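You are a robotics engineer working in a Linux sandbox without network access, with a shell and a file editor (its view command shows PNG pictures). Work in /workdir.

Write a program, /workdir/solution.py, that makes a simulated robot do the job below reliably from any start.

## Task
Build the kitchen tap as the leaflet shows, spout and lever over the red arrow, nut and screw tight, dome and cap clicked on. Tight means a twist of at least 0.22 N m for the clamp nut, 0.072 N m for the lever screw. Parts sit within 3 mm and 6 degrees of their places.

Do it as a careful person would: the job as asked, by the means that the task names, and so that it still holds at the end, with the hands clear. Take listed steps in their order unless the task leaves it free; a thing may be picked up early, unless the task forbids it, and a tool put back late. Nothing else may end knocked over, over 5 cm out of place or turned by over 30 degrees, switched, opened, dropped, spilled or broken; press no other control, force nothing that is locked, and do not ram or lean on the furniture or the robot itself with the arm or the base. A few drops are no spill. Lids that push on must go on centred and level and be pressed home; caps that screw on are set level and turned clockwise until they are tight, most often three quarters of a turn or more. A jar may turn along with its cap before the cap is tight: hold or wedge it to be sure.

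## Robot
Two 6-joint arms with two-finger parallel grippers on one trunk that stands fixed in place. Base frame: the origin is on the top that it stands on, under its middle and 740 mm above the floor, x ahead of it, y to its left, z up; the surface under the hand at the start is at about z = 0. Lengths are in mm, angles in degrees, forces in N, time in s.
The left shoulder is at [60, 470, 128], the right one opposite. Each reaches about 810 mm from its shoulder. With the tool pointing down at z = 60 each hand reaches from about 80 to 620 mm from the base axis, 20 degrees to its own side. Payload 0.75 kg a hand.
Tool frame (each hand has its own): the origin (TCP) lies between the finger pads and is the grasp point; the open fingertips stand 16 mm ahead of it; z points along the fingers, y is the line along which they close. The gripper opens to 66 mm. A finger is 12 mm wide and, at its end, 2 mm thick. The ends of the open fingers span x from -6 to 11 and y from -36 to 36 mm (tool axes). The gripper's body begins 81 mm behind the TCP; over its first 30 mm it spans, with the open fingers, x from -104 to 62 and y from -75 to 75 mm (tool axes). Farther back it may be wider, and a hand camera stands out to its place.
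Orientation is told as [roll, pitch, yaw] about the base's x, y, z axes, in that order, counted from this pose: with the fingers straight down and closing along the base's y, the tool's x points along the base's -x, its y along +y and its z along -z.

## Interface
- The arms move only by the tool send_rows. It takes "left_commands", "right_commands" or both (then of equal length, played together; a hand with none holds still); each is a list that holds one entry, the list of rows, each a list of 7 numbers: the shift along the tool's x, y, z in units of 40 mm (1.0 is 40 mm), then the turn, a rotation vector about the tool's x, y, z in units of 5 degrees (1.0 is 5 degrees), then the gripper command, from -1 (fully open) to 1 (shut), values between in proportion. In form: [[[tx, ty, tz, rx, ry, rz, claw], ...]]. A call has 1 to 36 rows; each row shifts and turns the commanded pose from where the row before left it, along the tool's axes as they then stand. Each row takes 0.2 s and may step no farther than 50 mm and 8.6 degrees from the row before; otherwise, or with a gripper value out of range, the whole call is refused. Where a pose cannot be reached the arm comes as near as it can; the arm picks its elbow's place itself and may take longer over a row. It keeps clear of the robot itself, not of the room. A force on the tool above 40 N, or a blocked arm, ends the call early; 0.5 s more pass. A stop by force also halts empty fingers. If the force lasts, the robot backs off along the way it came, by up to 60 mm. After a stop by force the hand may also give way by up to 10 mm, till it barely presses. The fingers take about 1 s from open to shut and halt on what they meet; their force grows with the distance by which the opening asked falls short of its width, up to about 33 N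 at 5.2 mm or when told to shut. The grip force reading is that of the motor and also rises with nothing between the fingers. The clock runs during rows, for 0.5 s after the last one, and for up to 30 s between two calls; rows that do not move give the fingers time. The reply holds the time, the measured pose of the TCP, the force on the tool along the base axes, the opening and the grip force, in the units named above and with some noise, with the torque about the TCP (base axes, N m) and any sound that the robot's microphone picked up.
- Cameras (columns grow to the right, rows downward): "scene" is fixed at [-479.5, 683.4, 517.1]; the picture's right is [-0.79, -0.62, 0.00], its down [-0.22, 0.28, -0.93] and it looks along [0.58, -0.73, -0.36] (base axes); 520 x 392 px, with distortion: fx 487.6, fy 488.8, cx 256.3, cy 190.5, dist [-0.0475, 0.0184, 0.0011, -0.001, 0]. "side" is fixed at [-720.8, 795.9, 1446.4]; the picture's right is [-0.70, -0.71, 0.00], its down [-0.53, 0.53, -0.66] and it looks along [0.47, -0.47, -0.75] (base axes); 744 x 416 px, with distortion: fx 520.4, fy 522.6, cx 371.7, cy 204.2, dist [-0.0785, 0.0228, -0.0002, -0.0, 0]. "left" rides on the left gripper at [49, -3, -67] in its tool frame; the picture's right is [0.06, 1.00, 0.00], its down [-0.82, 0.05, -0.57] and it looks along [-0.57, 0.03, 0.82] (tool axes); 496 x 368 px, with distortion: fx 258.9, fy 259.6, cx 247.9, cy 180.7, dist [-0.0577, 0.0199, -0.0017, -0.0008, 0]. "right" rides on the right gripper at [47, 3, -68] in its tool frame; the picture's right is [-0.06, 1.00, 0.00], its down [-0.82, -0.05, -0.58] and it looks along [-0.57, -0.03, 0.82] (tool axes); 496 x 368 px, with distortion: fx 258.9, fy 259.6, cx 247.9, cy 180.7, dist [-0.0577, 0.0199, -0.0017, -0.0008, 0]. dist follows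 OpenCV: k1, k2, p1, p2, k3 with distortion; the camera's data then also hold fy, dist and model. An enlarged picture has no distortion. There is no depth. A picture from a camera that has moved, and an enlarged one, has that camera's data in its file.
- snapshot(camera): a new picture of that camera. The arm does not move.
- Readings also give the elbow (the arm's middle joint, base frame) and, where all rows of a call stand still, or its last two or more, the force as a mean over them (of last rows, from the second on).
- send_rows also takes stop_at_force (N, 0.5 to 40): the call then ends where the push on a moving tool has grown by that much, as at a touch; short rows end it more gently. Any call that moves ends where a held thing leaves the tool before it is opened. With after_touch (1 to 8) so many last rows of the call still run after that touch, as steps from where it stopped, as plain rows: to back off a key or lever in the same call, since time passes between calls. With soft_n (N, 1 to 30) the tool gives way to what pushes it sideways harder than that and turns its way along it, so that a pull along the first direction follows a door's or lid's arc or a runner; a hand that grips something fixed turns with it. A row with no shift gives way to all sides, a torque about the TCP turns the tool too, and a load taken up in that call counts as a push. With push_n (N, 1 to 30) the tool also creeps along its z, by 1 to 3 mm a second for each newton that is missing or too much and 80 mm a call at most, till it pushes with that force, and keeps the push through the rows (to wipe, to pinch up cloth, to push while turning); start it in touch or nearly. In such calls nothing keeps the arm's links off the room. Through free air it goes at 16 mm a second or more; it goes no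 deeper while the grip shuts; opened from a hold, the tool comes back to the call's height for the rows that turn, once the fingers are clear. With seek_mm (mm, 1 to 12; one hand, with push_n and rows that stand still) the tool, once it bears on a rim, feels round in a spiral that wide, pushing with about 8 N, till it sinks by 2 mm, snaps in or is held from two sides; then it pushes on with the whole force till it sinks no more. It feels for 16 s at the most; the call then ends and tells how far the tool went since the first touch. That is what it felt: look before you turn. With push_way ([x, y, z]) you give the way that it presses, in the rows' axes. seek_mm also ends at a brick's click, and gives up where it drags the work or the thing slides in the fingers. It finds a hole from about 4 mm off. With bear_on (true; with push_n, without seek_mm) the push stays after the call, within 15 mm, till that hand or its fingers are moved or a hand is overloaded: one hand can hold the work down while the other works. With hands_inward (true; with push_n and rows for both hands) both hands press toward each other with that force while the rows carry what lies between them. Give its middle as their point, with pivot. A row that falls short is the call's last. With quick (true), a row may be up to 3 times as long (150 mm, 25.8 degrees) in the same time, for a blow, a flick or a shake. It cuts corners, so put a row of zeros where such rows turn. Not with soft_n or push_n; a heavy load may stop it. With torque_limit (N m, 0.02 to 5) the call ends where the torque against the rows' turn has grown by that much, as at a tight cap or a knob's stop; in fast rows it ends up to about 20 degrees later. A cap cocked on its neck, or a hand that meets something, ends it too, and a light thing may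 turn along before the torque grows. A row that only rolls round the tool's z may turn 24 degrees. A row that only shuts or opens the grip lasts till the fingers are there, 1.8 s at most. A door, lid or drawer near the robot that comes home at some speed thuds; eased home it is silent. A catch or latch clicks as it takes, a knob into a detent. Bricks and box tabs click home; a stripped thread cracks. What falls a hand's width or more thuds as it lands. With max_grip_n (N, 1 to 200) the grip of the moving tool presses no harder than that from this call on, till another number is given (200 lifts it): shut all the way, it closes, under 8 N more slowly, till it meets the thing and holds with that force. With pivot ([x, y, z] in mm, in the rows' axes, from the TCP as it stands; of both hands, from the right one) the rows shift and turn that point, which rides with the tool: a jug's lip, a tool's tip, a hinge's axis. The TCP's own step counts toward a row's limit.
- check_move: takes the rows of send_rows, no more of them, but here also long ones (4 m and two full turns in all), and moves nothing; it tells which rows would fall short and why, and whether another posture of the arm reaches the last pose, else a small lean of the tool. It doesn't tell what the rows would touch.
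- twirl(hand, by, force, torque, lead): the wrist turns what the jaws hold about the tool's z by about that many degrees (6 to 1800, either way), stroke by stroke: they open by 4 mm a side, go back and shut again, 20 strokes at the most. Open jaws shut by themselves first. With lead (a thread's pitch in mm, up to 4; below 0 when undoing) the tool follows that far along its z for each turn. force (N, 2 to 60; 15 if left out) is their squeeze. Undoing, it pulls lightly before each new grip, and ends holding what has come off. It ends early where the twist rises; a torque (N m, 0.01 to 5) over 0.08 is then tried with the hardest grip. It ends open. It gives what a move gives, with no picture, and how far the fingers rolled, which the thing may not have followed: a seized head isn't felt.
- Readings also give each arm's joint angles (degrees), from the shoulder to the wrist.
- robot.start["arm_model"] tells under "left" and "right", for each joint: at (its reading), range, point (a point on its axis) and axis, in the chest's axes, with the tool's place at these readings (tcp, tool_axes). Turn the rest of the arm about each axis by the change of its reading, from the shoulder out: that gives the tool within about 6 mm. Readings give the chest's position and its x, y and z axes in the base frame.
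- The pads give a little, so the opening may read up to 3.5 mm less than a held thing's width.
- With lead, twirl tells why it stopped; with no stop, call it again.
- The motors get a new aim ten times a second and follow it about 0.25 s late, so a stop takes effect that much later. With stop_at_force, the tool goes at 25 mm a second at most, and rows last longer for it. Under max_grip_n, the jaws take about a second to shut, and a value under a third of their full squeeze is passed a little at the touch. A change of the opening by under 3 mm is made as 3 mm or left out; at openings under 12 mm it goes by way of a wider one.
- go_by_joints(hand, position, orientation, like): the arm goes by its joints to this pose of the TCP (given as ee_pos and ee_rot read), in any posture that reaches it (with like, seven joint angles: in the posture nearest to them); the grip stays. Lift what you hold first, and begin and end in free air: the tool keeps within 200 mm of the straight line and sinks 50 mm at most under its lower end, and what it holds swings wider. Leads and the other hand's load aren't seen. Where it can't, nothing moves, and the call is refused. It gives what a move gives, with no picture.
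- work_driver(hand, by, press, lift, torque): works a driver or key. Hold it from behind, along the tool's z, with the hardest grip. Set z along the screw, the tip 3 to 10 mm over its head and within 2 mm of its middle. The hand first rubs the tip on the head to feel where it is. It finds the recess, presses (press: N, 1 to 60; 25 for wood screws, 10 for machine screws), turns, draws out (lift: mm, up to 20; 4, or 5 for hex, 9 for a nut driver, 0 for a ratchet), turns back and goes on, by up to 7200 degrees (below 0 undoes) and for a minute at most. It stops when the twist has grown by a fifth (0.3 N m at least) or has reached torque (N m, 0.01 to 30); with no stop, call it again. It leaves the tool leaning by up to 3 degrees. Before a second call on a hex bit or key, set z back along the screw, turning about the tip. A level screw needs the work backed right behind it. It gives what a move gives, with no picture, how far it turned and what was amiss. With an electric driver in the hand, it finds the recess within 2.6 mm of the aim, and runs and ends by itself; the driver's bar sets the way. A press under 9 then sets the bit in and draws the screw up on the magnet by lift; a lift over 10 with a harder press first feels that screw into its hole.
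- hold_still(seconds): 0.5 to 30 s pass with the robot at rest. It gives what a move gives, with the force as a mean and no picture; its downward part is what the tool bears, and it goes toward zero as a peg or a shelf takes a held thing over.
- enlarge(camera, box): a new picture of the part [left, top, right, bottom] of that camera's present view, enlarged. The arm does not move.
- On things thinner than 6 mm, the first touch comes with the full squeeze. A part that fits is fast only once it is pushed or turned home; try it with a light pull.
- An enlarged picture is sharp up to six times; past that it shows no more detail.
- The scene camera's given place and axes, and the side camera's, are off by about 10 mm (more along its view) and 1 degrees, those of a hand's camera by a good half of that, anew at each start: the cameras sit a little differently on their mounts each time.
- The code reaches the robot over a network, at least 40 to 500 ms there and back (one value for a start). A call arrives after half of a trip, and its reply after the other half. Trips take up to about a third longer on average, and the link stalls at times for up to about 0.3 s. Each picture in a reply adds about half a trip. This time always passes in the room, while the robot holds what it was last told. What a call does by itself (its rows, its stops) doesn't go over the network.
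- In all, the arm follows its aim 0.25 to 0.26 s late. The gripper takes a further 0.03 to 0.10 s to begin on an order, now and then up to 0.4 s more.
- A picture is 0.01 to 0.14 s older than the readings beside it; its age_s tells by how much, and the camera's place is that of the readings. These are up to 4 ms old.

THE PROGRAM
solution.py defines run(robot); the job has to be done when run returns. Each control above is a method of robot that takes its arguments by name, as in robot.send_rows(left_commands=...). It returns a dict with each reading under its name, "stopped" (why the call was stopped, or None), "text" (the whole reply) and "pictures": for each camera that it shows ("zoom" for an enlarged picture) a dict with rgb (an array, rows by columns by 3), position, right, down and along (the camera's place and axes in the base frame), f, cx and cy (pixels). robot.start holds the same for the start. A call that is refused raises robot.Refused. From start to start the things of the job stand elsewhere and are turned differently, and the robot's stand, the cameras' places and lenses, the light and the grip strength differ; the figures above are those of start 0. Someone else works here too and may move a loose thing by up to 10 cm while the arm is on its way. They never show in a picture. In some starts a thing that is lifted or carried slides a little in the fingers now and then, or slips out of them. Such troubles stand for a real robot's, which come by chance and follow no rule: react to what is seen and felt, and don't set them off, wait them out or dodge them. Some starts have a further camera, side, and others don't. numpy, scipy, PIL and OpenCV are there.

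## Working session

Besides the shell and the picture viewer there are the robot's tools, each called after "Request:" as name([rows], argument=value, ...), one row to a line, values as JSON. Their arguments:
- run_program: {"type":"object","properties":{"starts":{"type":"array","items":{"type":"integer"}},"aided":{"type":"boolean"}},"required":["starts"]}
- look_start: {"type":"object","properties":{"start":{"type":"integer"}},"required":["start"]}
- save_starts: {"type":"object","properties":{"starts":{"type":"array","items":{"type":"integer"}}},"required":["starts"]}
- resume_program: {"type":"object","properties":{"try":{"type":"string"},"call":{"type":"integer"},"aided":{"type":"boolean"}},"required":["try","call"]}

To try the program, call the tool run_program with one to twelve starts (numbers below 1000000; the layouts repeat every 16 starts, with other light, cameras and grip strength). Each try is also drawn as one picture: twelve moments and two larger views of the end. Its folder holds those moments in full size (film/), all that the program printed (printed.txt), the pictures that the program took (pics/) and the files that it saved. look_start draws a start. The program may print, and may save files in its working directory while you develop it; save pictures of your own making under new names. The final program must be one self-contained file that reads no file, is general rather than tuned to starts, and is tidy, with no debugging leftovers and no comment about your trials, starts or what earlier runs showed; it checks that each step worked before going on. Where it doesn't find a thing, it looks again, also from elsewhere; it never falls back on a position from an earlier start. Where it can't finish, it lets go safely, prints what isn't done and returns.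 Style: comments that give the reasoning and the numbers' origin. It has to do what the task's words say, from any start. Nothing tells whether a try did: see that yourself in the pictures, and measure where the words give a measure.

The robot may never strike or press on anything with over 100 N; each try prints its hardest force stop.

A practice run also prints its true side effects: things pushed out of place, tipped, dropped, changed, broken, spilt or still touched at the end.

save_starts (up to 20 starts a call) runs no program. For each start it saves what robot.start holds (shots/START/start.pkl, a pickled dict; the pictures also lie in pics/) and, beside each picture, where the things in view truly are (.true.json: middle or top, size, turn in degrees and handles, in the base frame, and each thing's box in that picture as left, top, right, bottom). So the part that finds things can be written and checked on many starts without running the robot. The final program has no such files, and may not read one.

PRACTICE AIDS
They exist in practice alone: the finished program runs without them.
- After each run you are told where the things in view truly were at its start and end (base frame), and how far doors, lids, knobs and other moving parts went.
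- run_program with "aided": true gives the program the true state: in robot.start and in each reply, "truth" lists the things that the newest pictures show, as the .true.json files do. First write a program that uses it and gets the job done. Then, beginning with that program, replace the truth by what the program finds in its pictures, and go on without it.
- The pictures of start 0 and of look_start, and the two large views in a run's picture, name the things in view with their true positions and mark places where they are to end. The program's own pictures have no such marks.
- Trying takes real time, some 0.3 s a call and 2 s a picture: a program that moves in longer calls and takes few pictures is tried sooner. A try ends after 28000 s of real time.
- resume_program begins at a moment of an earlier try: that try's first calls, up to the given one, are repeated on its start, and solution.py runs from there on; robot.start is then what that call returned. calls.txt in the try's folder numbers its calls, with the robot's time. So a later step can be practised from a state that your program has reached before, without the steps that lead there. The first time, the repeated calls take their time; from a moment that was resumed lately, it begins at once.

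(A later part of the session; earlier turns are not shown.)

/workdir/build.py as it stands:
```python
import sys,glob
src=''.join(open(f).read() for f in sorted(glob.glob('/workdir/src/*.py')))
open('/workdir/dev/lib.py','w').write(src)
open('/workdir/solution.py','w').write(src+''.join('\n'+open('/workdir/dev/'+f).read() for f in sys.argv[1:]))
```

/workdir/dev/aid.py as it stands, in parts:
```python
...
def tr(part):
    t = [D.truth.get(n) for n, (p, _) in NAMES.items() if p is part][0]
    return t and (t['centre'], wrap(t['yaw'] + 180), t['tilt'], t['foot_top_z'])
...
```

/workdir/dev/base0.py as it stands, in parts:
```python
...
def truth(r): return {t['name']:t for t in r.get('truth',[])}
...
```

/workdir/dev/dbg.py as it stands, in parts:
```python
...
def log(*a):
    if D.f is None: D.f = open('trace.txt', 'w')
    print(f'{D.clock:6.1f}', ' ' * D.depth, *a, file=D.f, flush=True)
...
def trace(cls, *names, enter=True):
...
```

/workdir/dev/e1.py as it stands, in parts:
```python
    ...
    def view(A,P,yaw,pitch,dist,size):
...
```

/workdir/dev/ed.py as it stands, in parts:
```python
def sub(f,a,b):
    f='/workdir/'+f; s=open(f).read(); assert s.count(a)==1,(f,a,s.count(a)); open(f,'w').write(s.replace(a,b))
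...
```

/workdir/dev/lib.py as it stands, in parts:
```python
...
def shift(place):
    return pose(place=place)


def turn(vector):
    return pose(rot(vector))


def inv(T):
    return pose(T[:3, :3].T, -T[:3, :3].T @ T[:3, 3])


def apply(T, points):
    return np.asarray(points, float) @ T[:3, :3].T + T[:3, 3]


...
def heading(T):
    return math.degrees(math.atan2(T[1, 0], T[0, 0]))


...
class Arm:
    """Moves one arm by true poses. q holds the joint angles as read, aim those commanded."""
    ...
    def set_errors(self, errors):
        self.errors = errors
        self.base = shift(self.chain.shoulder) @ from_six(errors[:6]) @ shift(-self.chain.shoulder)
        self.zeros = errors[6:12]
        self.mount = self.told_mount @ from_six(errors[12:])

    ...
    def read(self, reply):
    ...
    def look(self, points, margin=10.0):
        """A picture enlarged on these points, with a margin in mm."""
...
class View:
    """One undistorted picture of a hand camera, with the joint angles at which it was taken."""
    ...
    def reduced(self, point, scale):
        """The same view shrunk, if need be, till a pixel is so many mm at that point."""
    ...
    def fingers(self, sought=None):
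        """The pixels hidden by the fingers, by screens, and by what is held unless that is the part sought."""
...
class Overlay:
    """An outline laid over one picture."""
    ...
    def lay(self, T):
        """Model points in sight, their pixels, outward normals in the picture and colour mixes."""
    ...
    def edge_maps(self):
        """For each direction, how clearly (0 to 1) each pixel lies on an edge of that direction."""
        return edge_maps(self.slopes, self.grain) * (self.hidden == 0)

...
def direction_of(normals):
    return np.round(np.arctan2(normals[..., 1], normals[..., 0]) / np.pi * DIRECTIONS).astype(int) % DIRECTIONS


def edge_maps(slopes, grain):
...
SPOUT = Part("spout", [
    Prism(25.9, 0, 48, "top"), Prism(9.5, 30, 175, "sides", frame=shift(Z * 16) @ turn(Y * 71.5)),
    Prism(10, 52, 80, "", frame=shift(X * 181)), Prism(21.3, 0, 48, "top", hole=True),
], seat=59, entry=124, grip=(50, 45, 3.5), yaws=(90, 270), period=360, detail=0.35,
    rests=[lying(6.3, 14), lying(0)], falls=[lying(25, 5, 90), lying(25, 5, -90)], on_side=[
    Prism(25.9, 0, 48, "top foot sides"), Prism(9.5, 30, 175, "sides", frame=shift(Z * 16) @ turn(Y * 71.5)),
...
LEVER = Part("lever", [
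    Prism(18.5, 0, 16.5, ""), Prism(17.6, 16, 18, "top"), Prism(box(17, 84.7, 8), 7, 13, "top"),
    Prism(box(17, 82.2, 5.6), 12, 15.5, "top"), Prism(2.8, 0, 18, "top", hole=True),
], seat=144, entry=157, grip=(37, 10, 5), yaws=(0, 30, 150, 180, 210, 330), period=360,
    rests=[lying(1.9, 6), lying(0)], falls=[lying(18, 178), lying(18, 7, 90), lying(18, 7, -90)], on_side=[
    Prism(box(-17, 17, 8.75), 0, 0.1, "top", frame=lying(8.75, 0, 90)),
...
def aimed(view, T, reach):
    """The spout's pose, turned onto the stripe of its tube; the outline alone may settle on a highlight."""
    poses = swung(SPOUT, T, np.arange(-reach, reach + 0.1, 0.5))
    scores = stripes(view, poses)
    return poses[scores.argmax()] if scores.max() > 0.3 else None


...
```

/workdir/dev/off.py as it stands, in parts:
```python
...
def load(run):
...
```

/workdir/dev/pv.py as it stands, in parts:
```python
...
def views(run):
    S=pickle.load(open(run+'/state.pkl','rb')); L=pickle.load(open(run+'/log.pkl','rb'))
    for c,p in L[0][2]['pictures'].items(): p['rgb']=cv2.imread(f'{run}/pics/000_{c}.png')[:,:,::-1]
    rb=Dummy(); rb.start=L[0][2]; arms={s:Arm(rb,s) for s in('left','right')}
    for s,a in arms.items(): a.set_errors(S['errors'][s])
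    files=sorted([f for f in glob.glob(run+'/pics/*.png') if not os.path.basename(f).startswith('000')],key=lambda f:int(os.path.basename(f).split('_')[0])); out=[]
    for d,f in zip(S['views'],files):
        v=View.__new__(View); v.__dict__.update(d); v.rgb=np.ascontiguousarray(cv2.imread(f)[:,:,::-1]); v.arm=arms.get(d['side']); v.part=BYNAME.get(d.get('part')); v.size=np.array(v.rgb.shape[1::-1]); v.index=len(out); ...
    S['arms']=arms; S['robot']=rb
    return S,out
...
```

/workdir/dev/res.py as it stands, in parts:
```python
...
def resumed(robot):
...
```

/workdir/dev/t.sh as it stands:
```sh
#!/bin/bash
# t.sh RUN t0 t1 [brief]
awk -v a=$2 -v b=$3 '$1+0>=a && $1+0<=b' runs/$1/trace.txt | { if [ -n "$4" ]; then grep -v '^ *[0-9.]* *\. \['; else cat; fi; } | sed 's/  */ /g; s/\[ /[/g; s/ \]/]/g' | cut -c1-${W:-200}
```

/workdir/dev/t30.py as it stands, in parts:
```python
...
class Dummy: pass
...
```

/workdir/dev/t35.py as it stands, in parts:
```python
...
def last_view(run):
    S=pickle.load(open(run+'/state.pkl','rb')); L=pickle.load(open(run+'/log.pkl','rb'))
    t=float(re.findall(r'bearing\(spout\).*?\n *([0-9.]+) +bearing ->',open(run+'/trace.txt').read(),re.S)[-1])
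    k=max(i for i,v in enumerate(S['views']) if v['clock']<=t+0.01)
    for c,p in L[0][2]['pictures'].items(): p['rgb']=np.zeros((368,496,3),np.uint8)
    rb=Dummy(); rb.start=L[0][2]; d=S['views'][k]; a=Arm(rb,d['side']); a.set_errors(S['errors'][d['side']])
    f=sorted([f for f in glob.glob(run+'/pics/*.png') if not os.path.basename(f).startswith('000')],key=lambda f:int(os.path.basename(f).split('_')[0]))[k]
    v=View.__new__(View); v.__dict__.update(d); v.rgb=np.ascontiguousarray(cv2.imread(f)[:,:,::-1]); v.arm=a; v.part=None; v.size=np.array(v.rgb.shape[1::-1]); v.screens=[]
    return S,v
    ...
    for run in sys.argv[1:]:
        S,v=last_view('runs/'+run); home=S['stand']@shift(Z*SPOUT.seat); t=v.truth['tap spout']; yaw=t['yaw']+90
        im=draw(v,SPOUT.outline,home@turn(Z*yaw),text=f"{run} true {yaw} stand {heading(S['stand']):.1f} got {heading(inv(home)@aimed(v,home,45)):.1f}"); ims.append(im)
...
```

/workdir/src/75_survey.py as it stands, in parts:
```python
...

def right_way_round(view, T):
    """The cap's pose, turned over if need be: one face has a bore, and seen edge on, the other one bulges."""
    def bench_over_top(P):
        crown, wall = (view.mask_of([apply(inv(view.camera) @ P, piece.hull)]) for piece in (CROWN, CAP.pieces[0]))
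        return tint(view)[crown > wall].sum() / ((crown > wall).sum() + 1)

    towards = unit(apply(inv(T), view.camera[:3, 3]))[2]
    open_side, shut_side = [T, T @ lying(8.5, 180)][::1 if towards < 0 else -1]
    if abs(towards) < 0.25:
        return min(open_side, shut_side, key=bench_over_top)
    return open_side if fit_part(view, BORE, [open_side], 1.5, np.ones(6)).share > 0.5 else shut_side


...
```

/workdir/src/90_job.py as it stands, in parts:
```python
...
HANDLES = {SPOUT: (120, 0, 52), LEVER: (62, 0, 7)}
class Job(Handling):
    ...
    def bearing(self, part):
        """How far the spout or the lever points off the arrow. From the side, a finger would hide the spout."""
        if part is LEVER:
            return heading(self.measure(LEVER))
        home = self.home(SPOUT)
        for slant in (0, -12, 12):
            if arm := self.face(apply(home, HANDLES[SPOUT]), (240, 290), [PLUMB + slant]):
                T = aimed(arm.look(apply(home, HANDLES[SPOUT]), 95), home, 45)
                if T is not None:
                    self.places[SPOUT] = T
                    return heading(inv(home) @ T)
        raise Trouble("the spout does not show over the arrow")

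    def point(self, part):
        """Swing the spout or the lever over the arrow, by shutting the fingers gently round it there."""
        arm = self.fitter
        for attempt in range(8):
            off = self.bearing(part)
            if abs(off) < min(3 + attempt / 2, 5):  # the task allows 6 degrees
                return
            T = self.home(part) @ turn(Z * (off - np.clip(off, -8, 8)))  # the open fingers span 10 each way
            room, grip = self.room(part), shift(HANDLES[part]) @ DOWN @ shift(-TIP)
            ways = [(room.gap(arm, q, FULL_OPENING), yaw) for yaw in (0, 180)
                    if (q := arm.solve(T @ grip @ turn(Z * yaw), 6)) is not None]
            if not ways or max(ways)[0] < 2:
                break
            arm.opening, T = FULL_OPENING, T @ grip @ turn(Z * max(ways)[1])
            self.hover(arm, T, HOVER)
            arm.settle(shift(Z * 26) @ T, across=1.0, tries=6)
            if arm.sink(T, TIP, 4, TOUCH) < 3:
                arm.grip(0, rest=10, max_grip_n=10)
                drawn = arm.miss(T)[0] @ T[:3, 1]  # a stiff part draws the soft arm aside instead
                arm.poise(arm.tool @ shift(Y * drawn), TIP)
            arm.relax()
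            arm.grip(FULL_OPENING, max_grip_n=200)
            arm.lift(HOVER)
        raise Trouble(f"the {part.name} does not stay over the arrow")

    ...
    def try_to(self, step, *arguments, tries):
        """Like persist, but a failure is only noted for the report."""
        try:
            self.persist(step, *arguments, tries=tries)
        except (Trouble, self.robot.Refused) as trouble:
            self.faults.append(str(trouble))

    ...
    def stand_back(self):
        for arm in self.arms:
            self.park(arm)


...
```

View /workdir/v/a.png

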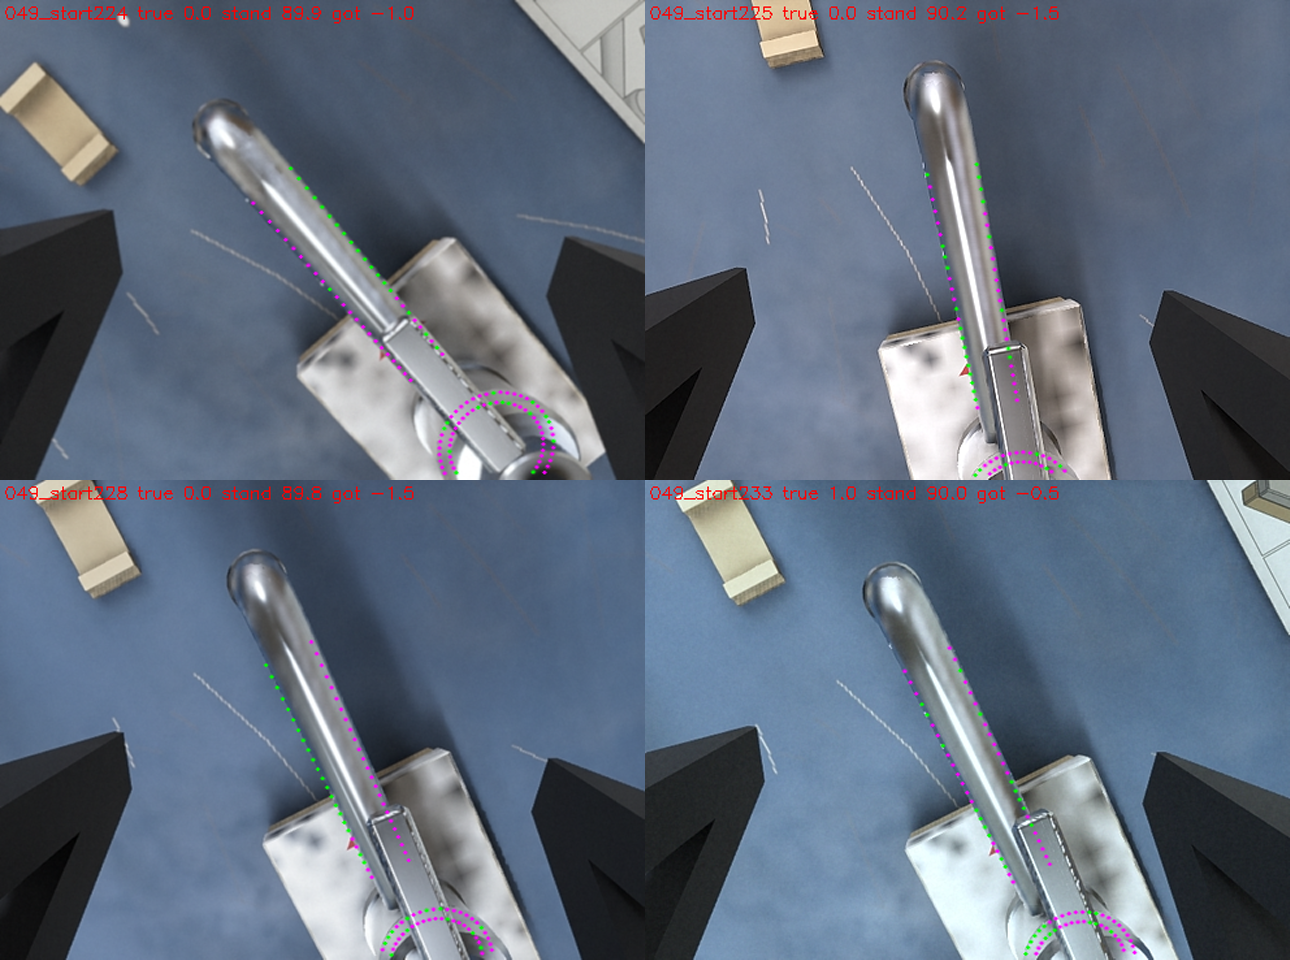

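```bash
cd /workdir && sed -n 85,221p src/40_vision.py; sed -n 1,122p src/46_parts.py | grep -v '^$' | head -125; grep -n "^def fit_part" -A14 src/*.py | cut -d- -f3-
```

```text
    def add(self, points, along, outward, mix):
        self.rows = np.concatenate([self.rows, np.stack(np.broadcast_arrays(points, along, outward, mix), 1)])

    def line(self, a, b, outward, mix, count):
        a, b = np.asarray(a, float), np.asarray(b, float)
        self.add(a + (b - a) * np.linspace(0.12, 0.88, count)[:, None], unit(b - a), outward, mix)

    def circle(self, radius, height, mix, angles, outward=1):
        spokes = compass(angles)
        self.add(spokes * radius + Z * height, compass(angles + 90), spokes * outward, mix)

    def flanks(self, radius, low, high, eye, mix, count):
        """The two lines along which an upright cylinder turns away from the eye."""
        distance = math.hypot(*eye[:2])
        if distance > 1.5 * radius:
            spread = math.degrees(math.acos(radius / distance))
            for spoke in compass(swing(Z, X, eye) + np.array([spread, -spread])):
                self.line(spoke * radius + Z * low, spoke * radius + Z * high, spoke, mix, count)

    def keep(self, which):
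        self.rows = self.rows[which]
        return self

    @property
    def points(self):
        return self.rows[:, 0]


class Overlay:
    """An outline laid over one picture."""

    def __init__(self, view, camera, outline, hidden):
        self.view, self.to_camera, self.outline, self.hidden = view, inv(camera), outline, hidden
        self.image = view.smooth()
        self.slopes = np.stack([cv2.Sobel(self.image, cv2.CV_32F, *d, ksize=3) / 8 for d in ((1, 0), (0, 1))])
        # Most of any picture is plain, so the median slope is the camera's grain.
        self.grain = max(0.8, float(np.median(np.linalg.norm(self.slopes[0, ::3, ::3], axis=-1))))

    def lay(self, T):
        """Model points in sight, their pixels, outward normals in the picture and colour mixes."""
        relative = self.to_camera @ T
        points, along, outward, mix = self.outline(inv(relative)[:3, 3]).rows.transpose(1, 0, 2)
        at, ahead, outside = (self.view.pixels(apply(relative, points + 0.1 * d)) for d in (0, along, outward))
        normals = unit(ahead - at)[:, ::-1] * [1, -1]
        normals *= np.where(((outside - at) * normals).sum(1, keepdims=True) < 0, -1, 1)
        seen = self.view.shows(at)
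        columns, rows = np.round(at[seen]).astype(int).T
        seen[seen] = self.hidden[rows, columns] == 0
        return points[seen], at[seen], normals[seen], mix[seen]

    def edge_maps(self):
        """For each direction, how clearly (0 to 1) each pixel lies on an edge of that direction."""
        return edge_maps(self.slopes, self.grain) * (self.hidden == 0)

    def slide(self, T, reach):
        """The best place for the outline within reach (mm) across the line of sight, and its score."""
        points, at, normals, _ = self.lay(T)
        if len(at) < 12:
            return T, -np.inf
        scale = apply(self.to_camera @ T, points.mean(0))[2] / self.view.f
        span = int(min(reach / scale, 150)) + 1
        votes = np.zeros((2 * span + 1, 2 * span + 1), np.float32)
        for corner, direction in zip(np.round(at).astype(int) - span, direction_of(normals)):
            (left, top), (right, bottom) = np.maximum(corner, 0), np.minimum(corner + 2 * span + 1, self.view.size)
            votes[top - corner[1]:bottom - corner[1], left - corner[0]:right - corner[0]] += \
                self.edge_maps[direction, top:bottom, left:right]
        _, score, _, best = cv2.minMaxLoc(votes)
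        return shift((np.array(best) - span) * scale @ self.to_camera[:2, :3]) @ T, score - len(at) / 4

    def match(self, T, reach):
        """For each model point, the likeliest edge within reach (pixels) along its normal."""
        points, at, normals, mix = self.lay(T)
        if not len(at):
            return points, at, normals, np.zeros(0)
        steps = np.arange(-reach - 3.5, reach + 3.6, 0.5)
        lines, aside = at[:, None] + normals[:, None] * steps[:, None], normals[:, None, ::-1] * [1.4, -1.4]
        colours = np.mean([cv2.remap(self.image, (lines + k * aside).astype(np.float32), None, cv2.INTER_LINEAR,
                                     borderMode=cv2.BORDER_REPLICATE) for k in (-1, 0, 1)], 0)  # evens out a thread
        fall = colours[:, :-2] - colours[:, 2:]
        rise = np.where(mix.any(1)[:, None], 1.5 * np.einsum("nsc,nc->ns", fall, mix), np.linalg.norm(fall, axis=2))
        before, here, after, steps = rise[:, 4:-6], rise[:, 5:-5], rise[:, 6:-4], steps[6:-6]
        sharp = here - np.minimum(rise[:, :-10], rise[:, 10:]).clip(0)  # a shadow's slope goes on to both sides
        clarity = np.where((here >= before) & (here > after) & (sharp > 2.5 * self.grain) & (sharp > 0.3 * here),
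                           sharp / (np.abs(sharp) + 8 * self.grain), 0)
        pick = np.arange(len(at)), (clarity * np.exp(-0.5 * (steps / reach) ** 2)).argmax(1)
        between = 0.25 * (before[pick] - after[pick]) / np.minimum(before[pick] - 2 * here[pick] + after[pick], -1e-6)
        offsets = steps[pick[1]] + np.clip(between, -0.5, 0.5)
        return points, at + normals * offsets[:, None], normals, clarity[pick]


def direction_of(normals):
    return np.round(np.arctan2(normals[..., 1], normals[..., 0]) / np.pi * DIRECTIONS).astype(int) % DIRECTIONS


def edge_maps(slopes, grain):
    xx, xy, yy = ((slopes[i] * slopes[j]).sum(-1) for i, j in ((0, 0), (0, 1), (1, 1)))
    energy = xx + yy + 1e-6
    # Dividing by the strongest slope nearby keeps a glaring edge as thin as a faint one.
    clarity = np.sqrt(energy / (cv2.dilate(energy, np.ones((5, 5), np.uint8)) + (5 * grain) ** 2))
    maps = []
    for c, s, _ in compass(np.arange(DIRECTIONS) * 180 / DIRECTIONS).tolist():
        maps.append(clarity * ((c * c * xx + 2 * c * s * xy + s * s * yy) / energy) ** 4)
    return np.array(maps)


Fit = collections.namedtuple("Fit", "pose share count information")


def refine(overlays, T, expected, spread, reaches=(4, 3, 2, 1.5)):
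    """Move a pose until its outline lies on the pictures' edges.

    spread tells how far (degrees about, mm along the bench's axes) it may be from the expected one.
    The result's share is the part of the outline in sight that found an edge.
    """
    def varied(six):
        return pose(rot(six[:3]) @ expected[:3, :3], expected[:3, 3] + six[3:])

    def misses(moved):
        return np.concatenate([((o.view.pixels(apply(o.to_camera @ moved, points)) - found) * normals).sum(1)
                               for o, (points, found, normals, _) in zip(overlays, matches)])

    x, prior = np.r_[rotvec(T @ inv(expected)), (T - expected)[:3, 3]], np.diag(1 / np.square(spread))
    for reach in reaches:
        matches = [overlay.match(varied(x), reach) for overlay in overlays]
        clarity = np.concatenate([match[3] for match in matches])
        if len(clarity) < 12:
            return Fit(T, 0.0, 0, np.zeros((6, 6)))
        for _ in range(3):
            miss, slope = jacobian(lambda six: misses(varied(six)), x)
            weights = clarity / (1 + (miss / (0.3 * reach)) ** 2)
            x = x - np.linalg.solve(slope.T * weights @ slope + prior, slope.T @ (weights * miss) + prior @ x)
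    T = varied(x)
    miss, slope = jacobian(lambda six: misses(T @ from_six(six)), np.zeros(6))
    hits = (np.abs(miss) < 1.0) & (clarity > 0)
    return Fit(T, hits.mean(), int(hits.sum()), slope[hits].T @ slope[hits])
# ---------------------------------------------------------------- the parts
class Prism:
    """A piece of a part, upright in its own frame: round (a radius) or flat-sided (corners).
    edges names those that show well. A chrome wall mirrors the bench, so its foot does not.
    """
    def __init__(self, section, low, high, edges, mix=ANY, hole=False, frame=np.eye(4)):
        self.low, self.high, self.edges, self.mix, self.hole, self.frame = low, high, edges, mix, hole, frame
        self.radius = section if np.isscalar(section) else None
        self.corners = compass(np.arange(0, 360, 15)) * section if self.radius else section
        sides = np.roll(self.corners, -1, 0) - self.corners
        self.normals = unit(np.cross(sides, Z))
        if self.radius:
            angles = np.linspace(0, 360, 20 + 4 * int(section / 3), endpoint=False)
            self.rim = compass(angles) * section, compass(angles + 90), compass(angles)
        else:
            counts = np.clip(np.linalg.norm(sides, axis=1) / 3, 4, 40).astype(int)
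            which, part = np.array([(k, (i + 0.5) / n) for k, n in enumerate(counts) for i in range(n)]).T
            which = which.astype(int)
            self.rim = self.corners[which] + sides[which] * part[:, None], unit(sides)[which], self.normals[which]
    @property
    def hull(self):
        return apply(self.frame, np.vstack([self.corners + Z * self.low, self.corners + Z * self.high]))
    def skin(self):
        """Points all over its wall and top."""
        heights = np.linspace(self.low, self.high, 2 + int((self.high - self.low) / 4))
        return apply(self.frame, np.vstack([self.rim[0] + Z * height for height in heights]
                                           + [self.rim[0] * share + Z * self.high for share in np.arange(0, 1, 0.125)]))
    def holds(self, points):
        """Which points are inside; a margin of 0.15 mm keeps an edge from hiding itself."""
        local, margin = apply(inv(self.frame), points), -0.15 if self.hole else 0.15
        inside = (local[:, 2] > self.low + margin) & (local[:, 2] < self.high - margin)
        if self.radius:
            inside &= local[:, 0] ** 2 + local[:, 1] ** 2 < (self.radius - margin) ** 2
        else:
            inside[inside] = (local[inside] @ self.normals.T < (self.corners * self.normals).sum(1) - margin).all(1)
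        return inside
    def outline(self, eye):
        eye, outline = apply(inv(self.frame), eye), Outline()
        points, along, outward = self.rim
        for name, height, facing in (("top", self.high, eye[2] > self.high), ("foot", self.low, eye[2] < self.low)):
            if name in self.edges:
                side = -outward if self.hole else outward
                between_faces = (((eye - points) * side).sum(1) > 0) == facing
                outline.add(points + Z * height, along, side, np.where(between_faces[:, None], ANY, self.mix))
        if "sides" in self.edges:
            count = int(np.clip((self.high - self.low) / min(2.5, (self.radius or 9) / 2.5), 4, 24))
            if self.radius:
                outline.flanks(self.radius, self.low, self.high, eye, self.mix, count)
            else:
                facing = ((eye - self.corners) * self.normals).sum(1) > 0
                for corner in self.corners[facing != np.roll(facing, 1)]:
                    outline.line(corner + Z * self.low, corner + Z * self.high, corner - self.corners.mean(0),
                                 self.mix, count)
        outline.rows[:, :3] = outline.rows[:, :3] @ self.frame[:3, :3].T
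        outline.rows[:, 0] += self.frame[:3, 3]
        return outline
def box(back, front, side):
    return np.array([(front, side, 0), (back, side, 0), (back, -side, 0), (front, -side, 0)], float)
def twelve_sided(radius):
    return compass(np.arange(15, 360, 30)) * radius
def lying(height, tilt=0, roll=0):
    """The pose of a part on the bench."""
    return shift(Z * height) @ turn(Y * tilt) @ turn(X * roll)
SIGHT_STEPS = np.r_[0.6, np.arange(1.5, 30, 1.5), np.arange(30, 120, 3)]
class Part:
    """A part in the frame it has on the tap: the origin under its hub, x along the arrow.
    Once it has fallen over it shows other edges, which on_side and inverted give.
    """
    def __init__(self, name, pieces, seat, entry, grip, yaws=range(0, 360, 15), period=0, detail=0.25,
                 rests=(lying(0),), falls=(), on_side=(), inverted=()):
        self.name, self.pieces = name, pieces
        self.seat, self.entry = seat, entry  # the origin's height when home, and where it first meets the tap
        self.span, self.waist, self.bite = grip  # its width and height where gripped; how far the tips reach past
        self.yaws = yaws  # the turns at which it can be gripped
        self.period = period  # the turn after which it looks the same again; 0 for a round part
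        self.detail = detail  # mm to a pixel for fitting it
        self.rests, self.falls = list(rests), list(falls)  # how it is laid out; how else it may lie after a fall
        self.fallen = [Part(name, shown, seat, entry, grip) if shown else self for shown in (on_side, inverted)]
        self.mark = Z * (-5 if lean(rests[0]) > 45 else pieces[0].high)  # what it is sought by: its top, or its middle
        self.solids = [piece.hull for piece in pieces if not piece.hole]
        self.corners = np.vstack(self.solids)
        self.skin = np.vstack([piece.skin() for piece in pieces if not piece.hole])
        self.skin = self.skin[np.unique(np.round(self.skin / 3), axis=0, return_index=True)[1]]
    def toppled(self, T):
        return lean(T) > 45 + lean(self.rests[0])
    def holds(self, points):
        inside = np.zeros(len(points), bool)
        for piece in self.pieces:
            inside[piece.holds(points)] = not piece.hole
        return inside
    def hides(self, points, eye):
        sight = points[:, None] + unit(eye - points)[:, None] * SIGHT_STEPS[:, None]
        return self.holds(sight.reshape(-1, 3)).reshape(sight.shape[:2]).any(1)
    def outline(self, eye):
        outline = Outline()
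        outline.rows = np.concatenate([piece.outline(eye).rows for piece in self.pieces if piece.edges])
        return outline.keep(~self.hides(outline.points, eye))
src/46_parts.py:194:def fit_part(view, part, guesses, reach, spread):
    """The pose near any of the guesses at which the part's outline best matches the picture."""
    shape = part.fallen[int(lean(guesses[0]) > 135)] if part.toppled(guesses[0]) else part
    coarse, fine = (Overlay(v, v.camera, shape.outline, v.fingers(part))
                    for v in (view.reduced(guesses[0][:3, 3], part.detail * k) for k in (3, 1)))
    starts = sorted((coarse.slide(T, reach) + (T,) for T in guesses), key=lambda start: -start[1])[:3]
    fits = [refine([fine], refine([coarse], T, guess, spread, (3, 2)).pose, guess, spread) for T, _, guess in starts]
    return max(fits + [refine([fine], guesses[0], guesses[0], spread)], key=worth)


def worth(fit):
    return fit.count * fit.share


def fit_on_tap(view, part, home):
```

```bash
cd /workdir && export OMP_NUM_THREADS=1 && cat > dev/t36.py <<'E'
from pv import *
import re
def bviews(run):
    S=pickle.load(open(run+'/state.pkl','rb')); L=pickle.load(open(run+'/log.pkl','rb'))
    for c,p in L[0][2]['pictures'].items(): p['rgb']=np.zeros((368,496,3),np.uint8)
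    files=sorted([f for f in glob.glob(run+'/pics/*.png') if not os.path.basename(f).startswith('000')],key=lambda f:int(os.path.basename(f).split('_')[0]))
    for t in re.findall(r'bearing\(spout\).*?\n *([0-9.]+) +bearing ->',open(run+'/trace.txt').read(),re.S):
        k=max(i for i,v in enumerate(S['views']) if v['clock']<=float(t)+0.01)
        rb=Dummy(); rb.start=L[0][2]; d=S['views'][k]; a=Arm(rb,d['side']); a.set_errors(S['errors'][d['side']])
        v=View.__new__(View); v.__dict__.update(d); v.rgb=np.ascontiguousarray(cv2.imread(files[k])[:,:,::-1]); v.arm=a; v.part=None; v.size=np.array(v.rgb.shape[1::-1]); v.screens=[]
        yield S,v
def sharpest(view,T,detail):
    small=view.reduced(T[:3,3],detail)
    overlay=Overlay(small,small.camera,SPOUT.pieces[1].outline,small.fingers(SPOUT))
    def edges(P):
        _,at,normals,_=overlay.lay(P)
        return overlay.edge_maps[(direction_of(normals),*np.round(at).astype(int).T[::-1])].sum()
    yaws=np.arange(-3,3.1,0.25); s=[edges(T@turn(Z*y)) for y in yaws]
    return yaws[np.argmax(s)],s
for run in sorted(sum((glob.glob('runs/'+p+'*') for p in sys.argv[1:]),[])):
    for S,v in bviews(run):
        home=S['stand']@shift(Z*SPOUT.seat); t=v.truth['tap spout']; yaw=t['yaw']+90
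        h=heading(inv(home)@aimed(v,home,45)); T=home@turn(Z*h)
        r=[sharpest(v,T,d) for d in (0.35,0.8,1.2)]
        print(run[9:],'true',yaw,'stripe',round(h,1),'edges',[round(h+y,2) for y,_ in r],np.round(r[0][1]).astype(int)[::2])
E
python3 dev/t36.py 049
```

```text
start224 true 0.0 stripe -1.5 edges [np.float64(-0.5), np.float64(-0.5), np.float64(-0.5)] [15 13 15 18 14 10 12 20 30 25 20 10 11]
start224 true 0.0 stripe -1.0 edges [np.float64(-0.25), np.float64(-0.25), np.float64(-0.5)] [10 10 13 15 14 12 15 22 22 21 11  8  9]
start225 true 0.0 stripe -1.5 edges [np.float64(-0.5), np.float64(-0.5), np.float64(-0.5)] [12 13 12  7 10 10 16 20 24 22 12  9  9]
start225 true 0.0 stripe -1.5 edges [np.float64(0.25), np.float64(-0.0), np.float64(-0.0)] [12 11 11 11 11 13 15 17 21 22 19 10 12]
start226 true 1.0 stripe -0.5 edges [np.float64(0.5), np.float64(0.5), np.float64(0.5)] [16 15 18 22 22 21 21 20 29 24 19 11  9]
start226 true 0.0 stripe -1.0 edges [np.float64(0.5), np.float64(0.5), np.float64(0.5)] [12 11 13 10  9 13 15 19 26 27 17 10  9]
start227 true 0.0 stripe -1.5 edges [np.float64(-0.0), np.float64(-0.0), np.float64(0.25)] [15 16 17 18 18 20 22 20 24 34 24 13 14]
start227 true 0.0 stripe -1.5 edges [np.float64(-0.5), np.float64(-0.5), np.float64(-0.5)] [15 12 14 14  9 12 14 19 28 22 12  6  7]
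start228 true -1.0 stripe -2.0 edges [np.float64(-0.25), np.float64(-0.5), np.float64(-0.75)] [12 12 11 14 14 13 18 13 19 21 17  9 12]
start228 true 0.0 stripe -1.5 edges [np.float64(-0.75), np.float64(-0.75), np.float64(-0.5)] [13 12 12  8  8 11 16 22 23 16  7 11 10]
start229 true -1.0 stripe -2.0 edges [np.float64(-0.5), np.float64(-0.5), np.float64(-0.75)] [12 13 13 18 24 26 27 21 24 29 19 12 13]
start229 true -1.0 stripe -2.0 edges [np.float64(-0.75), np.float64(-1.0), np.float64(-0.75)] [16 13 11 14 16 18 20 24 28 27 17 11 13]
start230 true 1.0 stripe -0.5 edges [np.float64(0.75), np.float64(0.75), np.float64(0.75)] [16 14 12 13 16 18 20 17 24 30 28 16 12]
start230 true 1.0 stripe -0.5 edges [np.float64(0.75), np.float64(0.75), np.float64(0.75)] [11 11 11 10  9  8  8 11 22 21 11  7  8]
start231 true 0.0 stripe 0.5 edges [np.float64(0.0), np.float64(-0.25), np.float64(-0.25)] [ 7 13 14 13 21 27 18 12 12 13 15 14 17]
start231 true 1.0 stripe 1.0 edges [np.float64(0.75), np.float64(0.5), np.float64(0.5)] [13 10 15 18 21 31 25 17  9 12 15 12 13]
start232 true 1.0 stripe -0.5 edges [np.float64(-0.5), np.float64(0.5), np.float64(0.5)] [16 13 15 16 14 17 22 21 21 20 14 15 17]
start232 true 1.0 stripe -0.5 edges [np.float64(0.0), np.float64(0.0), np.float64(0.0)] [ 8 10 11 10  9 14 18 23 20 19 11 20 19]
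start233 true 0.0 stripe -1.0 edges [np.float64(0.0), np.float64(0.0), np.float64(0.25)] [10  9 12 12 10 10 15 20 25 20 20  9  9]
start233 true 1.0 stripe -0.5 edges [np.float64(0.5), np.float64(0.5), np.float64(0.5)] [10 12 10  9  4  7 10 16 25 20 16 10  5]
```

```bash
cd /workdir && python3 - <<'E'
import sys; sys.path.insert(0,'dev')
from ed import *
sub('src/75_survey.py','''def right_way_round(view, T):''','''def swivel(view, home):
    """How far the spout is swung on the tap, or None. Its stripe lies a little to one side; its edges do not."""
    if (T := aimed(view, home, 45)) is None:
        return None
    view = view.reduced(home[:3, 3], 0.8)
    overlay = Overlay(view, view.camera, SPOUT.pieces[1].outline, view.fingers(SPOUT))

    def edges(yaw):
        _, at, normals, _ = overlay.lay(home @ turn(Z * yaw))
        columns, rows = np.round(at).astype(int).T
        return overlay.edge_maps[direction_of(normals), rows, columns].sum()

    return max(heading(inv(home) @ T) + np.arange(-2.5, 2.6, 0.25), key=edges)


def right_way_round(view, T):''')
sub('src/90_job.py','''                T = aimed(arm.look(apply(home, HANDLES[SPOUT]), 95), home, 45)
                if T is not None:
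                    self.places[SPOUT] = T
                    return heading(inv(home) @ T)
''','''                off = swivel(arm.look(apply(home, HANDLES[SPOUT]), 95), home)
                if off is not None:
                    self.places[SPOUT] = home @ turn(Z * off)
                    return off
''')
sub('src/90_job.py','''        arm = self.fitter
        for attempt in range(8):
            off = self.bearing(part)
            if abs(off) < min(3 + attempt / 2, 5):  # the task allows 6 degrees
''','''        arm = self.fitter
        straight = 1.4 if part is SPOUT else 3  # that keeps its middle within 2 mm; the task allows 3 mm and 6 degrees
        for attempt in range(8):
            off = self.bearing(part)
            if abs(off) < min(straight + attempt / 2, 5):
''')
E
cat > dev/x13.py <<'E'
def main(robot):
    c = resumed(robot); c.busy = c.fitter; real = c.home
    for yaw in (5, -4, 2.5, -2.5):
        c.home = lambda p: real(p) @ turn(Z * yaw * (p is SPOUT))
        c.try_to(c.point, SPOUT, tries=2); log('SET', yaw, tr(SPOUT))
        c.home = real
        c.try_to(c.point, SPOUT, tries=2); log('BACK', tr(SPOUT))
    c.try_to(c.point, LEVER, tries=2); c.stand_back(); print(c.setbacks, c.faults)
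E
grep "point(spout)" runs/049_start230/trace.txt; n=$(grep "point(spout)" runs/049_start230/trace.txt | tail -1 | sed 's/.*#//'); python3 dev/mkres.py 049_start230 $((n-1)); echo $((n-1)); python3 build.py dbg.py aid.py tr.py res.py x13.py
```

```text
 556.4  point(spout) #329
1949.9  point(spout) #1269
enlarge None True
1268
```

Request:
resume_program(try="049_start230", call=1268, aided=true)

```text
start 230: the program ran to its end; ended at 2286 s after 217 calls; force stops 0; side effects: none; picture: runs/051_start230/film.png
truly, at the start (base frame, mm): base ring middle [119.0, 128.0, 5.0], turned -37.0 degrees; tap spout middle [425.0, 263.0, 28.0], turned -81.0 degrees; slip ring middle [270.0, 320.0, 15.0], turned -88.0 degrees; tap cartridge middle [250.0, -169.0, 33.0], turned 174.0 degrees; tap lever middle [90.0, -310.0, 7.0], turned -64.0 degrees; clamp nut middle [416.0, -362.0, 7.0], turned 153.0 degrees; dome cover middle [568.0, -224.0, 12.0], turned -119.0 degrees; lever screw middle [276.0, 205.0, 3.0], turned 160.0 degrees; lever cap middle [330.0, 178.0, 5.0], turned -17.0 degrees; cross screwdriver middle [459.0, -184.0, 106.0], turned 92.0 degrees; leaflet middle [616.0, 127.0, 133.0], turned -96.0 degrees
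truly, at the end (base frame, mm): base ring middle [330.0, 61.0, 55.0], turned -21.0 degrees; tap spout middle [329.0, 144.0, 101.0], turned -89.0 degrees; slip ring middle [330.0, 61.0, 109.0], turned 108.0 degrees; tap cartridge middle [330.0, 59.0, 124.0], turned -90.0 degrees; tap lever middle [330.0, 94.0, 153.0], turned -90.0 degrees; clamp nut middle [330.0, 60.0, 122.0], turned 168.0 degrees; dome cover middle [330.0, 60.0, 124.0], turned -59.0 degrees; lever screw middle [330.0, 60.0, 157.0], turned -174.0 degrees; lever cap middle [330.0, 61.0, 167.0], turned -162.0 degrees; cross screwdriver middle [459.0, -184.0, 106.0], turned 92.0 degrees
[] []
```

```bash
cd /workdir && bash dev/t.sh 051_start230 0 9999 b | grep -vE "fit v|settle|grip \[66" | cut -c1-130
```

```text
1971.0 sink 111.0 n 7 miss [0. 0.3 0.8] [-0. -0. 0.] F [0. -1. 2.]
1976.4 grip [0.] 10 w 20.7 F [0. -0. 3.] tip [313.4 182.7 108.4]
1978.9 poise 108.4 n 2 miss [-0.1 -0.1 -0.1] [-0.1 -0. -0.1] F [3. -3. -2.]
1986.7 SET 5 ([322.0, 143.0, 101.0], 95.0, 2, [55.0, 147.0])
2008.0 sink 111.0 n 9 miss [0.1 -0. 1.6] [0. 0.1 0.] F [1. -0. 2.]
2013.3 grip [0.] 10 w 20.7 F [-0. -0. 1.] tip [322.4 183.9 106.5]
2020.3 poise 106.5 n 6 miss [0.3 -0.1 -0.] [-0.1 0.3 0.4] F [1. -4. -3.]
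2028.5 BACK ([329.0, 144.0, 101.0], 91.0, 2, [54.0, 147.0])
2048.4 sink 111.0 n 8 miss [-0.7 0.7 1.] [-0.1 -0.1 -0.] F [1. 0. 2.]
2053.8 grip [0.] 10 w 20.7 F [-1. 1. 1.] tip [331.8 182.8 107.8]
2056.3 poise 107.9 n 2 miss [0.5 -0.1 -0.2] [-0.1 0.1 0.] F [5. -5. -2.]
2064.2 SET -4 ([335.0, 144.0, 101.0], 87.0, 2, [55.0, 147.0])
2083.9 sink 111.0 n 8 miss [0.6 -0.1 1.] [0. -0. 0.] F [1. 1. 3.]
2089.3 grip [0.] 10 w 20.7 F [-0. 1. 1.] tip [323.4 184. 107.7]
2091.8 poise 107.7 n 2 miss [1.1 -0. -0.2] [-0.1 -0.2 -0.1] F [2. -2. -4.]
2099.8 BACK ([329.0, 144.0, 101.0], 91.0, 2, [54.0, 147.0])
2118.3 sink 111.0 n 8 miss [-0. -0.6 0.4] [0.1 0.2 0.1] F [0. -1. 2.]
2123.6 grip [0.] 10 w 20.7 F [-0. 1. 1.] tip [318.9 184.2 108.6]
2126.2 poise 108.6 n 2 miss [-0.1 -0.1 -0.1] [0. -0.2 -0.1] F [2. -3. -4.]
2133.9 SET 2.5 ([326.0, 144.0, 101.0], 93.0, 2, [55.0, 147.0])
2155.8 sink 111.0 n 8 miss [-0.3 1. -0.1] [0. 0.1 0.] F [0. 1. 3.]
2161.0 grip [0.] 10 w 20.7 F [-1. 0. 1.] tip [323.1 182.9 109.2]
2163.5 poise 109.1 n 2 miss [0.6 -0. -0.2] [-0.1 0.1 0.] F [3. -4. -3.]
2171.1 BACK ([328.0, 144.0, 101.0], 91.0, 2, [54.0, 147.0])
2191.8 sink 111.0 n 8 miss [0.4 0. 1.1] [0.1 0.1 -0.1] F [1. -2. 2.]
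2197.2 grip [0.] 10 w 20.7 F [-1. 1. 1.] tip [328.8 184.1 108.]
2199.7 poise 108.0 n 2 miss [0.3 -0.1 -0.1] [-0.1 0.1 0.] F [3. -3. -3.]
2207.4 SET -2.5 ([332.0, 144.0, 101.0], 88.0, 2, [54.0, 147.0])
2227.0 sink 111.0 n 8 miss [0.1 0.2 1.1] [0.1 0.1 0.] F [0. 0. 3.]
2232.4 grip [0.] 10 w 20.7 F [-1. 2. 1.] tip [322.9 183.8 107.4]
2234.8 poise 107.4 n 2 miss [0.7 0. -0.3] [0. -0. 0.] F [4. -5. -1.]
2242.4 BACK ([329.0, 144.0, 101.0], 91.0, 2, [54.0, 147.0])
2246.0 RESULT lever [0.5 -0.2 2.6] h-3.6 l4.2 ([332.0, 94.0, 153.0], 87.0, 0, [144.0, 162.0]) 
2261.7 sink 151.0 n 7 miss [-1. 0.2 -0.3] [0.1 0.1 -0.] F [1. -0. 3.]
2267.4 grip [0.] 10 w 15.7 F [-0. 1. 2.] tip [325.6 125.5 151.2]
2274.5 poise 151.2 n 6 miss [-0.1 -0.2 -0.1] [-0.1 0.1 -0.2] F [8. -8. 1.]
2281.4 RESULT lever [0.1 -0. -0.6] h0.1 l0.5 ([330.0, 94.0, 153.0], 90.0, 0, [144.0, 162.0]) 
2286.1 cpu 5
```

```bash
cd /workdir && python3 build.py && md5sum solution.py && cp solution.py dev/clean_v3.py.txt && rm -rf dev/src_v3 && cp -r src dev/src_v3 && python3 -m pyflakes solution.py 2>&1 | head; awk 'length>130' solution.py | wc -l; grep -n -i -E "open\(|pickle|truth|debug|print\(" solution.py
```

```text
f6d060f3c6ef8806207ca09e8487b78d  solution.py
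python3.13: No module named pyflakes
0
2459:        print("On the way: " + "; ".join(f"{setback} ({count}x)" for setback, count in setbacks.items()))
2460:    print("Not done: " + "; ".join(faults) if faults else f"The tap is built; {borne}.")
```

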